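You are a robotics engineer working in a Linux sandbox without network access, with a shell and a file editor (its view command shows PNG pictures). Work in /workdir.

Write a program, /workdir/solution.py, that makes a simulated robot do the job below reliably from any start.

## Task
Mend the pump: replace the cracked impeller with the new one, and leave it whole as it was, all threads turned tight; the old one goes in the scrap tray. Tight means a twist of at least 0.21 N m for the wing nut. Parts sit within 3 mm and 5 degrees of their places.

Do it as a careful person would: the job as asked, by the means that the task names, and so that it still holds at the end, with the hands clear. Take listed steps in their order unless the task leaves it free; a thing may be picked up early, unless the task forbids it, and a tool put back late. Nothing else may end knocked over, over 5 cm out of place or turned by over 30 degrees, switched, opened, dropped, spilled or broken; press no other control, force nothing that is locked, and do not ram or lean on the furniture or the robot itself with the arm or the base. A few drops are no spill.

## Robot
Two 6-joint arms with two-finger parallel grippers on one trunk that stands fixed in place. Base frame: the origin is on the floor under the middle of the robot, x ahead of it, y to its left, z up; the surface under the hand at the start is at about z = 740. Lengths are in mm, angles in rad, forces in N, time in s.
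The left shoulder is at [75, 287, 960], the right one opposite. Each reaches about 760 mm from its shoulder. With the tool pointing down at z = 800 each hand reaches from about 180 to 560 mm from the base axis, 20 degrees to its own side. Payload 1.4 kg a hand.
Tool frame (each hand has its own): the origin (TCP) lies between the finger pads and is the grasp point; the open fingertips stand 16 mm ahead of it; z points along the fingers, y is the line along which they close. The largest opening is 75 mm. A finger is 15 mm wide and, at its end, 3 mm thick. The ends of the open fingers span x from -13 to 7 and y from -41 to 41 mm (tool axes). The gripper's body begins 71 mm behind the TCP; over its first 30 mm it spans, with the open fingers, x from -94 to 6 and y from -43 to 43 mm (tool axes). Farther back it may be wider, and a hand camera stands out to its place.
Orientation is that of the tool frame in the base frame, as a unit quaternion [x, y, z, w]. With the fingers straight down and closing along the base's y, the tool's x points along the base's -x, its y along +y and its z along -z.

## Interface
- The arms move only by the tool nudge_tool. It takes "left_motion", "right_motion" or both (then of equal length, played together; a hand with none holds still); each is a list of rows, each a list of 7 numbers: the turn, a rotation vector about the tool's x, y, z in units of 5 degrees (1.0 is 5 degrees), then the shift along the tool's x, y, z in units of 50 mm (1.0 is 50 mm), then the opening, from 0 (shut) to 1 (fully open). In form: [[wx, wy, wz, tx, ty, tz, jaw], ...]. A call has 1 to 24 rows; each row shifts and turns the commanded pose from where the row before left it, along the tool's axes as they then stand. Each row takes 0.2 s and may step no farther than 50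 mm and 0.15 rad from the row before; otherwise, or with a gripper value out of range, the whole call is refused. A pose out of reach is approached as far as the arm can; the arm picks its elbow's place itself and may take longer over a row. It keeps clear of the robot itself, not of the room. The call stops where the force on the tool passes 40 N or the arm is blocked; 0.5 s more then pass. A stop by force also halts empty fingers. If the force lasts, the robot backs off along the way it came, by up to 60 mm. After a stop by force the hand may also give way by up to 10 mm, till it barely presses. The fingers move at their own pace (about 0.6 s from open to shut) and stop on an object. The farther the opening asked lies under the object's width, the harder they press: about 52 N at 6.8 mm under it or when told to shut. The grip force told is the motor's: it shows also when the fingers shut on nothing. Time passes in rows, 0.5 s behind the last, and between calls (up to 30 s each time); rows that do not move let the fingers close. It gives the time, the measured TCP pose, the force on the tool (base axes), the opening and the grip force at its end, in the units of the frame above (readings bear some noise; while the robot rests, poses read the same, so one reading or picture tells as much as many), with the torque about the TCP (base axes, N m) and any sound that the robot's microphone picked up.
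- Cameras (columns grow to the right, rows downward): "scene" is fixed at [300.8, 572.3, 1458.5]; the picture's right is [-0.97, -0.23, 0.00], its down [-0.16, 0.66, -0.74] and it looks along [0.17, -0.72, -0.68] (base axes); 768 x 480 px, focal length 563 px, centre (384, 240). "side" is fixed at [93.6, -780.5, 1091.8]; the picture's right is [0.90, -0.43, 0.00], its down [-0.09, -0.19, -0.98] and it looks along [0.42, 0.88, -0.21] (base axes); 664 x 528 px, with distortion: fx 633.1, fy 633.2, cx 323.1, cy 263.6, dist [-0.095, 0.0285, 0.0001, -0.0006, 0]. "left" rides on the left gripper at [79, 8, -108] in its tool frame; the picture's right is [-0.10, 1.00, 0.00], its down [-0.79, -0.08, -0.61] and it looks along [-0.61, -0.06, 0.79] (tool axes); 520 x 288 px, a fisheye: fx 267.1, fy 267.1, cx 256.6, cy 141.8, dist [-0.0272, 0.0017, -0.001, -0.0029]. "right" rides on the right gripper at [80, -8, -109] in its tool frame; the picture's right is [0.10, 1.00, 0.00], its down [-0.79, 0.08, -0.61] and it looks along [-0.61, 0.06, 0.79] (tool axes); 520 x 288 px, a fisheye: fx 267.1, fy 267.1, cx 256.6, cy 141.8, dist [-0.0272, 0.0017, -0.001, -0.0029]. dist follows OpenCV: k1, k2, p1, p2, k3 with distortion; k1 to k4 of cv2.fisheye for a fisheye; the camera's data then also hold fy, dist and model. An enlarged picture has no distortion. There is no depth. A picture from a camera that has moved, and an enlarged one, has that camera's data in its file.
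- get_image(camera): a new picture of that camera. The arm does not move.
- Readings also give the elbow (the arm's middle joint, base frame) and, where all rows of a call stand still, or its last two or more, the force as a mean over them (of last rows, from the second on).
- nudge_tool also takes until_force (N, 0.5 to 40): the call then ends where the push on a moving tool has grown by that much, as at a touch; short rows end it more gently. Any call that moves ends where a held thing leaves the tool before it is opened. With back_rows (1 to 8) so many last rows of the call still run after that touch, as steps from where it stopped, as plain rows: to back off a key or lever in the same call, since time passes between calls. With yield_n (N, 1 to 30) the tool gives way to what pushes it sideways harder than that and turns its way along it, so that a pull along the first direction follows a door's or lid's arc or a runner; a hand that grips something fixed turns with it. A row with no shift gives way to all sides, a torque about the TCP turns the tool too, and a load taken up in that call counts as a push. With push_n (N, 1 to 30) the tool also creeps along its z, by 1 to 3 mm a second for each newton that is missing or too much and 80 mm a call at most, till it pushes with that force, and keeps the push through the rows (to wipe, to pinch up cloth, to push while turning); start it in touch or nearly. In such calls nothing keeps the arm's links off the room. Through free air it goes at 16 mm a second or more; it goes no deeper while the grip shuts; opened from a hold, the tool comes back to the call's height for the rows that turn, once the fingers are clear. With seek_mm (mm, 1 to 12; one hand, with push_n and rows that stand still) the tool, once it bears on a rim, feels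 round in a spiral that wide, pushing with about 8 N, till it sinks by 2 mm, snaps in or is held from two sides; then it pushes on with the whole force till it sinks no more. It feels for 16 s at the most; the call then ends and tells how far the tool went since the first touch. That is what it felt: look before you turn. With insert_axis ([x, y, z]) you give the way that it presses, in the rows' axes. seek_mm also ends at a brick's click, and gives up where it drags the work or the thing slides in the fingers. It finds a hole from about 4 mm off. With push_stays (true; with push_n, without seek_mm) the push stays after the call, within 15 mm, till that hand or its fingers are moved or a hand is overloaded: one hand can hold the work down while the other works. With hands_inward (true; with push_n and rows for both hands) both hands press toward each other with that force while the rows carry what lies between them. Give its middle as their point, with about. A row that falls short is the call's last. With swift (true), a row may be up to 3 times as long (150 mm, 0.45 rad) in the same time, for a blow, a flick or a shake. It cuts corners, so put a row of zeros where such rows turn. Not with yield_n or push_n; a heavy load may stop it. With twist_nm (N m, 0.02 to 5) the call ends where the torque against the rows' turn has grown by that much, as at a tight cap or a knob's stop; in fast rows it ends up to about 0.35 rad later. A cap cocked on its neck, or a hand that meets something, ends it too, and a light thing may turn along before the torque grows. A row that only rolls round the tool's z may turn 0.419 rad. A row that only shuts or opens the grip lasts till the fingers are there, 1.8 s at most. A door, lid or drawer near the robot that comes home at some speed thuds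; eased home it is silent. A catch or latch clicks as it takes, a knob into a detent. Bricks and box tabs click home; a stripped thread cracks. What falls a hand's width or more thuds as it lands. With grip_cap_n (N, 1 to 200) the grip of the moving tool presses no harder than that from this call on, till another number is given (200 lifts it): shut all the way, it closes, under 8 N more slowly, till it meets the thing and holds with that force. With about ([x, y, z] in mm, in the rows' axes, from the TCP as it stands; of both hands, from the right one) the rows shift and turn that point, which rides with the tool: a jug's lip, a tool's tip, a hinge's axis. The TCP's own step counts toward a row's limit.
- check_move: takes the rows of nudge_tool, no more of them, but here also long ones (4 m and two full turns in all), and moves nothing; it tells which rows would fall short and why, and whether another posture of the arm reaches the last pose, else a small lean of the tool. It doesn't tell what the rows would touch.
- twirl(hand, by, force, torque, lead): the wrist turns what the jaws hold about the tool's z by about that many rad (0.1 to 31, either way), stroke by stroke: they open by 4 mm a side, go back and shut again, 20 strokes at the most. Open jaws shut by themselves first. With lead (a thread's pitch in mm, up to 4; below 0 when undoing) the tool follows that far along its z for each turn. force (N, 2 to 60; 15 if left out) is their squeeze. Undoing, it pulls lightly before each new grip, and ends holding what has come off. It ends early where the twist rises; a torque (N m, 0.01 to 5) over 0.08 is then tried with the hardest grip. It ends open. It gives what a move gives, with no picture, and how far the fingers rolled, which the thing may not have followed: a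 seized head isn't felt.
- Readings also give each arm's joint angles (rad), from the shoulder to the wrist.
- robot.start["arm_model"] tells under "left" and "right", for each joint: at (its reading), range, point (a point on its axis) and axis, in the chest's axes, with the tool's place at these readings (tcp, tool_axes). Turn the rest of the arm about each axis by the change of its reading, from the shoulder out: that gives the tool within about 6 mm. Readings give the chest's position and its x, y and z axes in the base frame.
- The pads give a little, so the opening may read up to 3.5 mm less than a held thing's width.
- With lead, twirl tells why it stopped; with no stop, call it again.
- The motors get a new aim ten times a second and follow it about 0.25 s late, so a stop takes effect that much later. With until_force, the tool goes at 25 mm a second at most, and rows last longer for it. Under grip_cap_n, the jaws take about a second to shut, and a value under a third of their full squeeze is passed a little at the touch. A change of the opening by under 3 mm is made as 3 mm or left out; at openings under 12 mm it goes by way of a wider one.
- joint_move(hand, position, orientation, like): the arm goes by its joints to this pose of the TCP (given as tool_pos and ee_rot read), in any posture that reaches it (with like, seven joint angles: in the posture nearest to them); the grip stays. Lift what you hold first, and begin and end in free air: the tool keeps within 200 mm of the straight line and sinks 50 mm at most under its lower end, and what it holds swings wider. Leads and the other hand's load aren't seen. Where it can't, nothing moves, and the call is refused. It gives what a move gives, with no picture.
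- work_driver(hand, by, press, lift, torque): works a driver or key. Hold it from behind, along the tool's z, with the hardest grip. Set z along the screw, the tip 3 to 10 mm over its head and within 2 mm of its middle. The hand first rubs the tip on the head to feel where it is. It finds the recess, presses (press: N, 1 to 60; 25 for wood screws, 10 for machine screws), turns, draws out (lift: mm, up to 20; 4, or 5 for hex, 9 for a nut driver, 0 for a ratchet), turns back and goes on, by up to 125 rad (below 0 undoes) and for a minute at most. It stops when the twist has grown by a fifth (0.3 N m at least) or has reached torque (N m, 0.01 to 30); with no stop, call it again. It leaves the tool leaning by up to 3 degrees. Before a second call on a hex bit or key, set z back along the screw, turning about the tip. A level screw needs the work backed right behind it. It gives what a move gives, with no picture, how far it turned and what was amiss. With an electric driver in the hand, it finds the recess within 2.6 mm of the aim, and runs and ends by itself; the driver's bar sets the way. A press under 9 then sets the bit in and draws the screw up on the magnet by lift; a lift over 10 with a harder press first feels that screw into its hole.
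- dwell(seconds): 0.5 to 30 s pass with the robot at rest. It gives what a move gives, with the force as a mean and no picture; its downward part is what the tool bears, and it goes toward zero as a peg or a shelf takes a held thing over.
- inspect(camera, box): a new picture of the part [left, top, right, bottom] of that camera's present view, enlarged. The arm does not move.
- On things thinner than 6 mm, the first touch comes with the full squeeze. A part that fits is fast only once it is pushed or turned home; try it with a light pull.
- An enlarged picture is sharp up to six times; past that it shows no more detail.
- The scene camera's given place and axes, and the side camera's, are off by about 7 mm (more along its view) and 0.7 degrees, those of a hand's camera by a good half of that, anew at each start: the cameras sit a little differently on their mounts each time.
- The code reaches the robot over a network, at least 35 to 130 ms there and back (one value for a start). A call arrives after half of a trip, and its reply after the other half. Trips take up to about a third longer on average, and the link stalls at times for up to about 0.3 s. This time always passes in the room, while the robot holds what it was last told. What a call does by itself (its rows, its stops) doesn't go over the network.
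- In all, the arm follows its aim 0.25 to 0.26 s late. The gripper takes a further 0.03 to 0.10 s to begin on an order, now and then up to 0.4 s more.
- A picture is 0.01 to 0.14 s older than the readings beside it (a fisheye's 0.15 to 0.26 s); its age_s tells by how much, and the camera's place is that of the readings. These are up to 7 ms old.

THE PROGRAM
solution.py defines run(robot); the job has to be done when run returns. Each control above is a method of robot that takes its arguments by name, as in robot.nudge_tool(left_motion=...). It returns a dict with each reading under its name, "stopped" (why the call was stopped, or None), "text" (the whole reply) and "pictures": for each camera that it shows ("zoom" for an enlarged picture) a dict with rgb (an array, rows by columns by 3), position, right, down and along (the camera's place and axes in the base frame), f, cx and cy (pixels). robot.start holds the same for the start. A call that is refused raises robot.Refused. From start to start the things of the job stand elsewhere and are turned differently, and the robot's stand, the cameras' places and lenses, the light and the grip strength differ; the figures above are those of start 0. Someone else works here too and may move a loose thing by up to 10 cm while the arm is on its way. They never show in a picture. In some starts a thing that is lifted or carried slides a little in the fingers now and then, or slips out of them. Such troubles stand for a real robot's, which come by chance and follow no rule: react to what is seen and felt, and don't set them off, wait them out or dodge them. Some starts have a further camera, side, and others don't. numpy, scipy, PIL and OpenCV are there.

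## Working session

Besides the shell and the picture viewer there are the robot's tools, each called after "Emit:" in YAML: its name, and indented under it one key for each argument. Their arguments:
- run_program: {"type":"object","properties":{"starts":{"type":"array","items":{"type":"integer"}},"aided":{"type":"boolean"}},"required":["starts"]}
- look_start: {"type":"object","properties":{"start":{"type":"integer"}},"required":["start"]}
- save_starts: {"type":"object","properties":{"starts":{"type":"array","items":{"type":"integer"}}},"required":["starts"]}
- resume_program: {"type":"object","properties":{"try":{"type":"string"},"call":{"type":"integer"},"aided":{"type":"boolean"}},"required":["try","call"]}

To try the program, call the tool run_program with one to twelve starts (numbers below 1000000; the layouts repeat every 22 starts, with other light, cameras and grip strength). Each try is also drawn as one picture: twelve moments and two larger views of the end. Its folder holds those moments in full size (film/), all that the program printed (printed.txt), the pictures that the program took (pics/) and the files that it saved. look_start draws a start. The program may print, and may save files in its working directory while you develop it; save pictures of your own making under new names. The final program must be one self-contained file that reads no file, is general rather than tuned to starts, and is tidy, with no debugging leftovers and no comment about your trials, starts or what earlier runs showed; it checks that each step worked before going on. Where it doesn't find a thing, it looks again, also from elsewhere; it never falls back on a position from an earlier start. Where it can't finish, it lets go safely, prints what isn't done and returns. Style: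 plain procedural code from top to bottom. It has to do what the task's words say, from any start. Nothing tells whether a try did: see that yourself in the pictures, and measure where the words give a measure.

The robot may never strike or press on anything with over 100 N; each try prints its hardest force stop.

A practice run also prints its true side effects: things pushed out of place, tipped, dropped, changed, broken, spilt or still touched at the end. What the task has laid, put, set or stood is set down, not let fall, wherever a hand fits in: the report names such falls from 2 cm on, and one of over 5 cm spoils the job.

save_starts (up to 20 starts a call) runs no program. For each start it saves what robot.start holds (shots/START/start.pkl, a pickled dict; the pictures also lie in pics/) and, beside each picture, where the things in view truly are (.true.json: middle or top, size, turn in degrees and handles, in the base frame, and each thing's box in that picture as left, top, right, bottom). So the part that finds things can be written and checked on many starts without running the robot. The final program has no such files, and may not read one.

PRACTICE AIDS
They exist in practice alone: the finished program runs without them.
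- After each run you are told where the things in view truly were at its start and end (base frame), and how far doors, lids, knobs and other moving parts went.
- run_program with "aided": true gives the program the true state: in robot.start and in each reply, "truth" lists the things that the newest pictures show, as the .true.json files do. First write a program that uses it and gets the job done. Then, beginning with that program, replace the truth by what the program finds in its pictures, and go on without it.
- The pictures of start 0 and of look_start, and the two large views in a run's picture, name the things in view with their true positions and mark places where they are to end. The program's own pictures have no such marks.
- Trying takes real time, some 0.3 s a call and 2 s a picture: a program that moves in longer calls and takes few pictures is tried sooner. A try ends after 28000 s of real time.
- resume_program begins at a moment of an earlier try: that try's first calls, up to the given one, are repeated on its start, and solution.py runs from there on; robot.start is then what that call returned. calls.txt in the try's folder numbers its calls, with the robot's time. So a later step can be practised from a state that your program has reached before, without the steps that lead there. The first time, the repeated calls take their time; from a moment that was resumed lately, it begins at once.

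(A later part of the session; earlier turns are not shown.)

View /workdir/v/y.png

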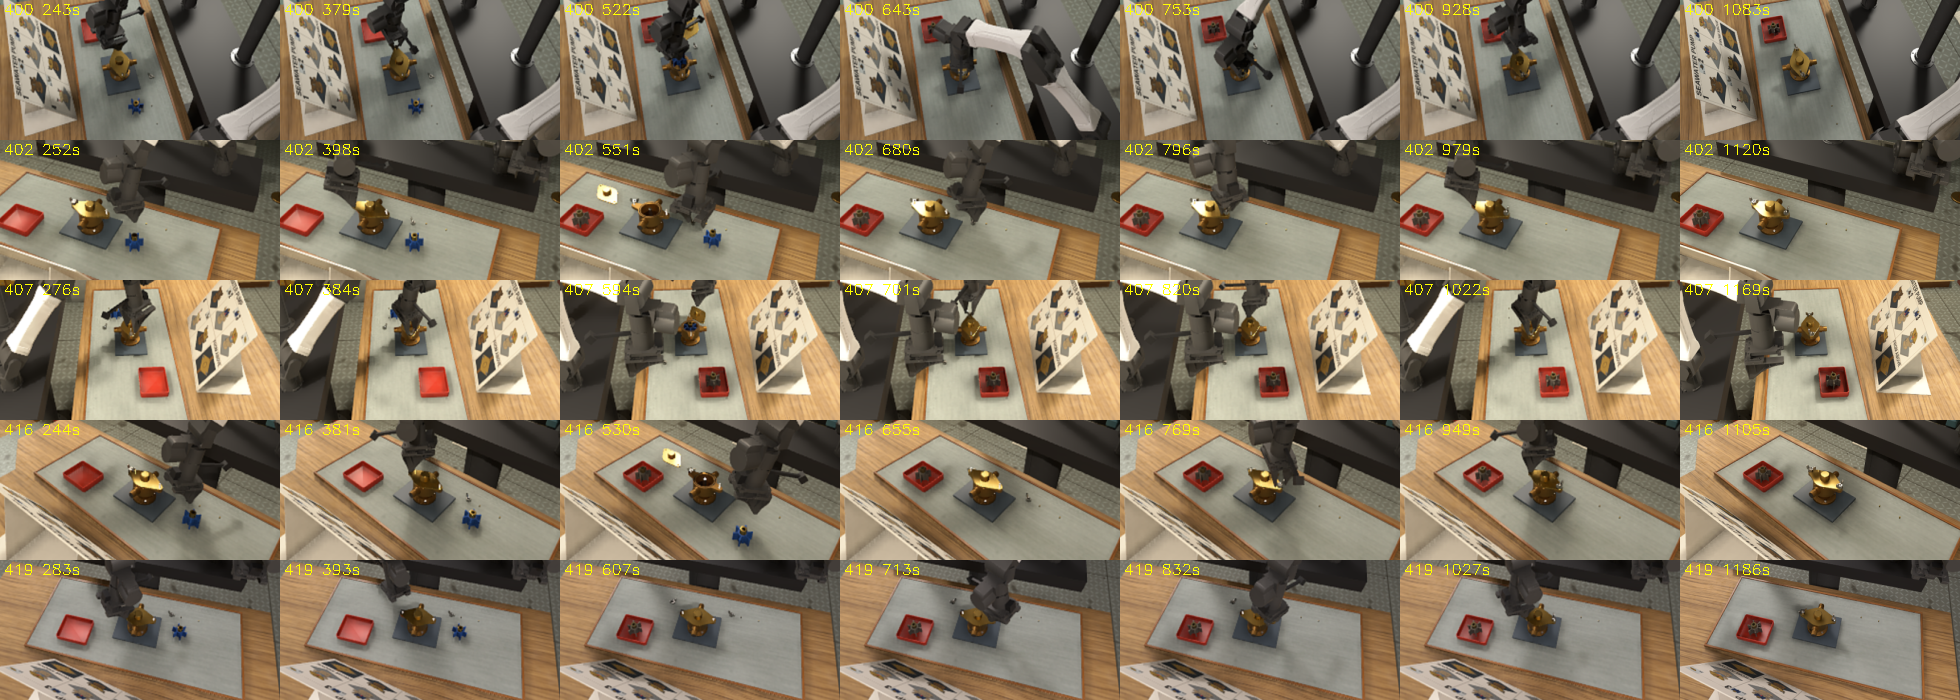

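View /workdir/v/x.png

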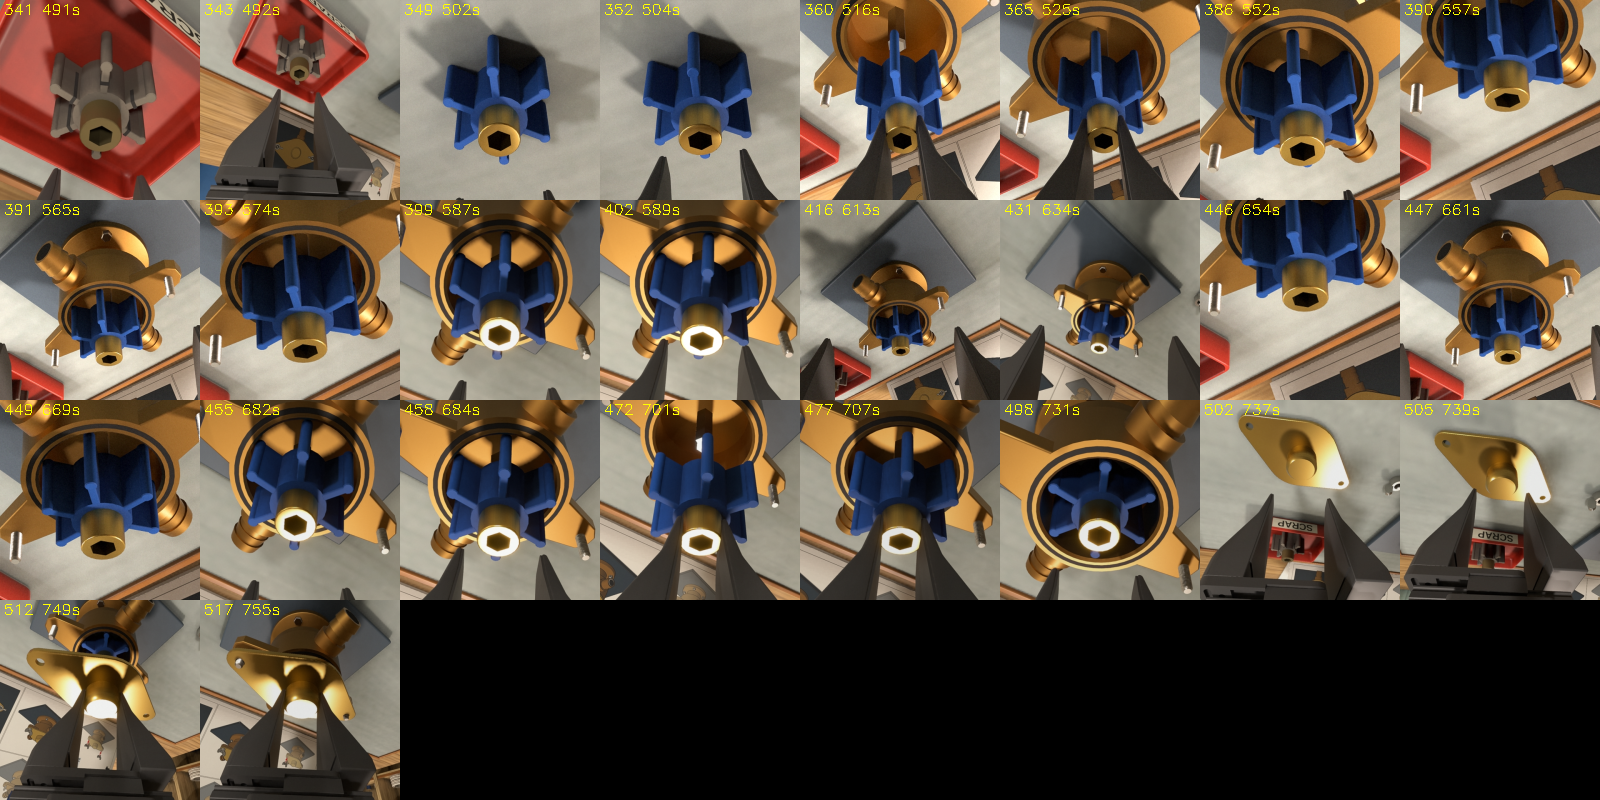

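View /workdir/v/w.png

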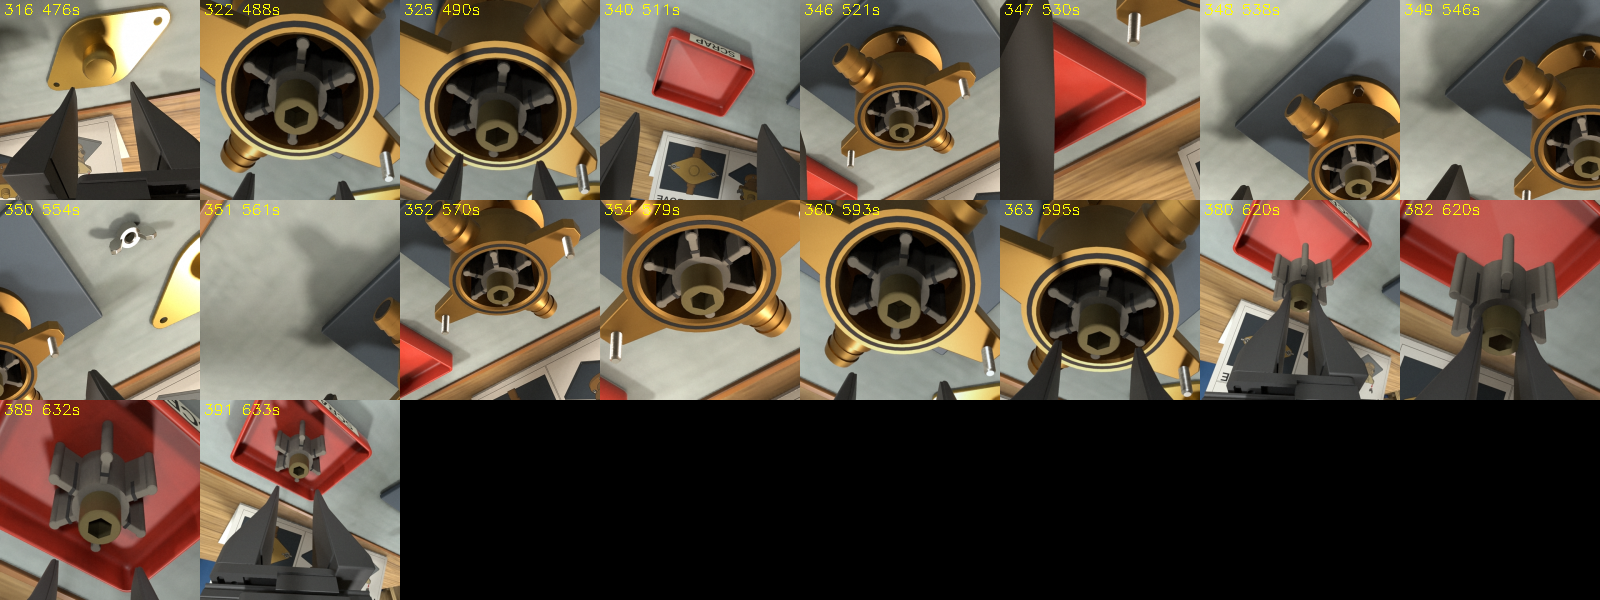

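View /workdir/v/z.png

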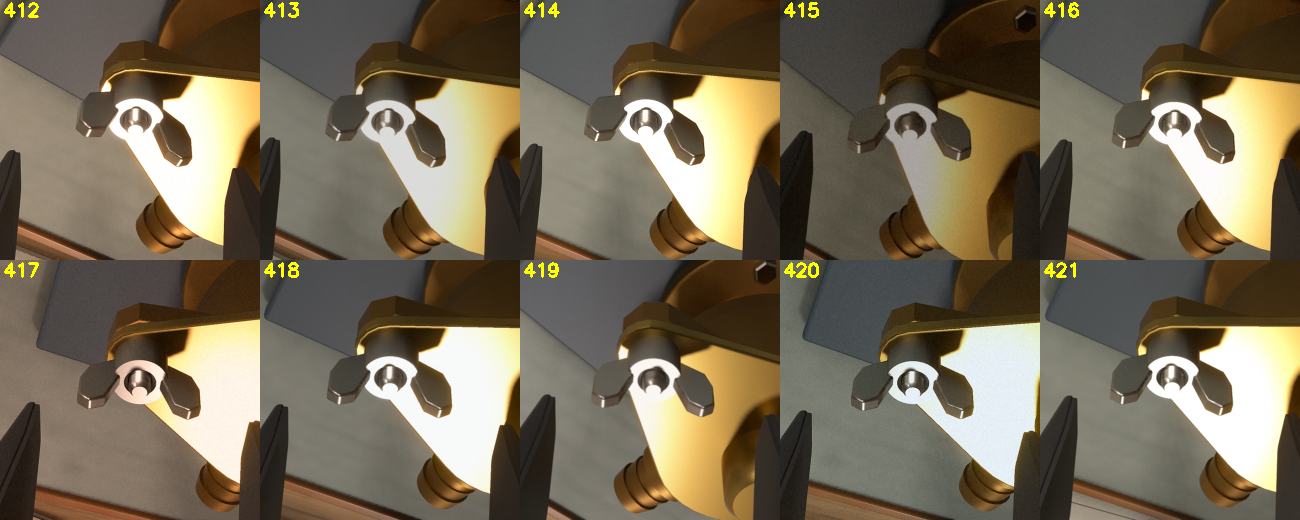

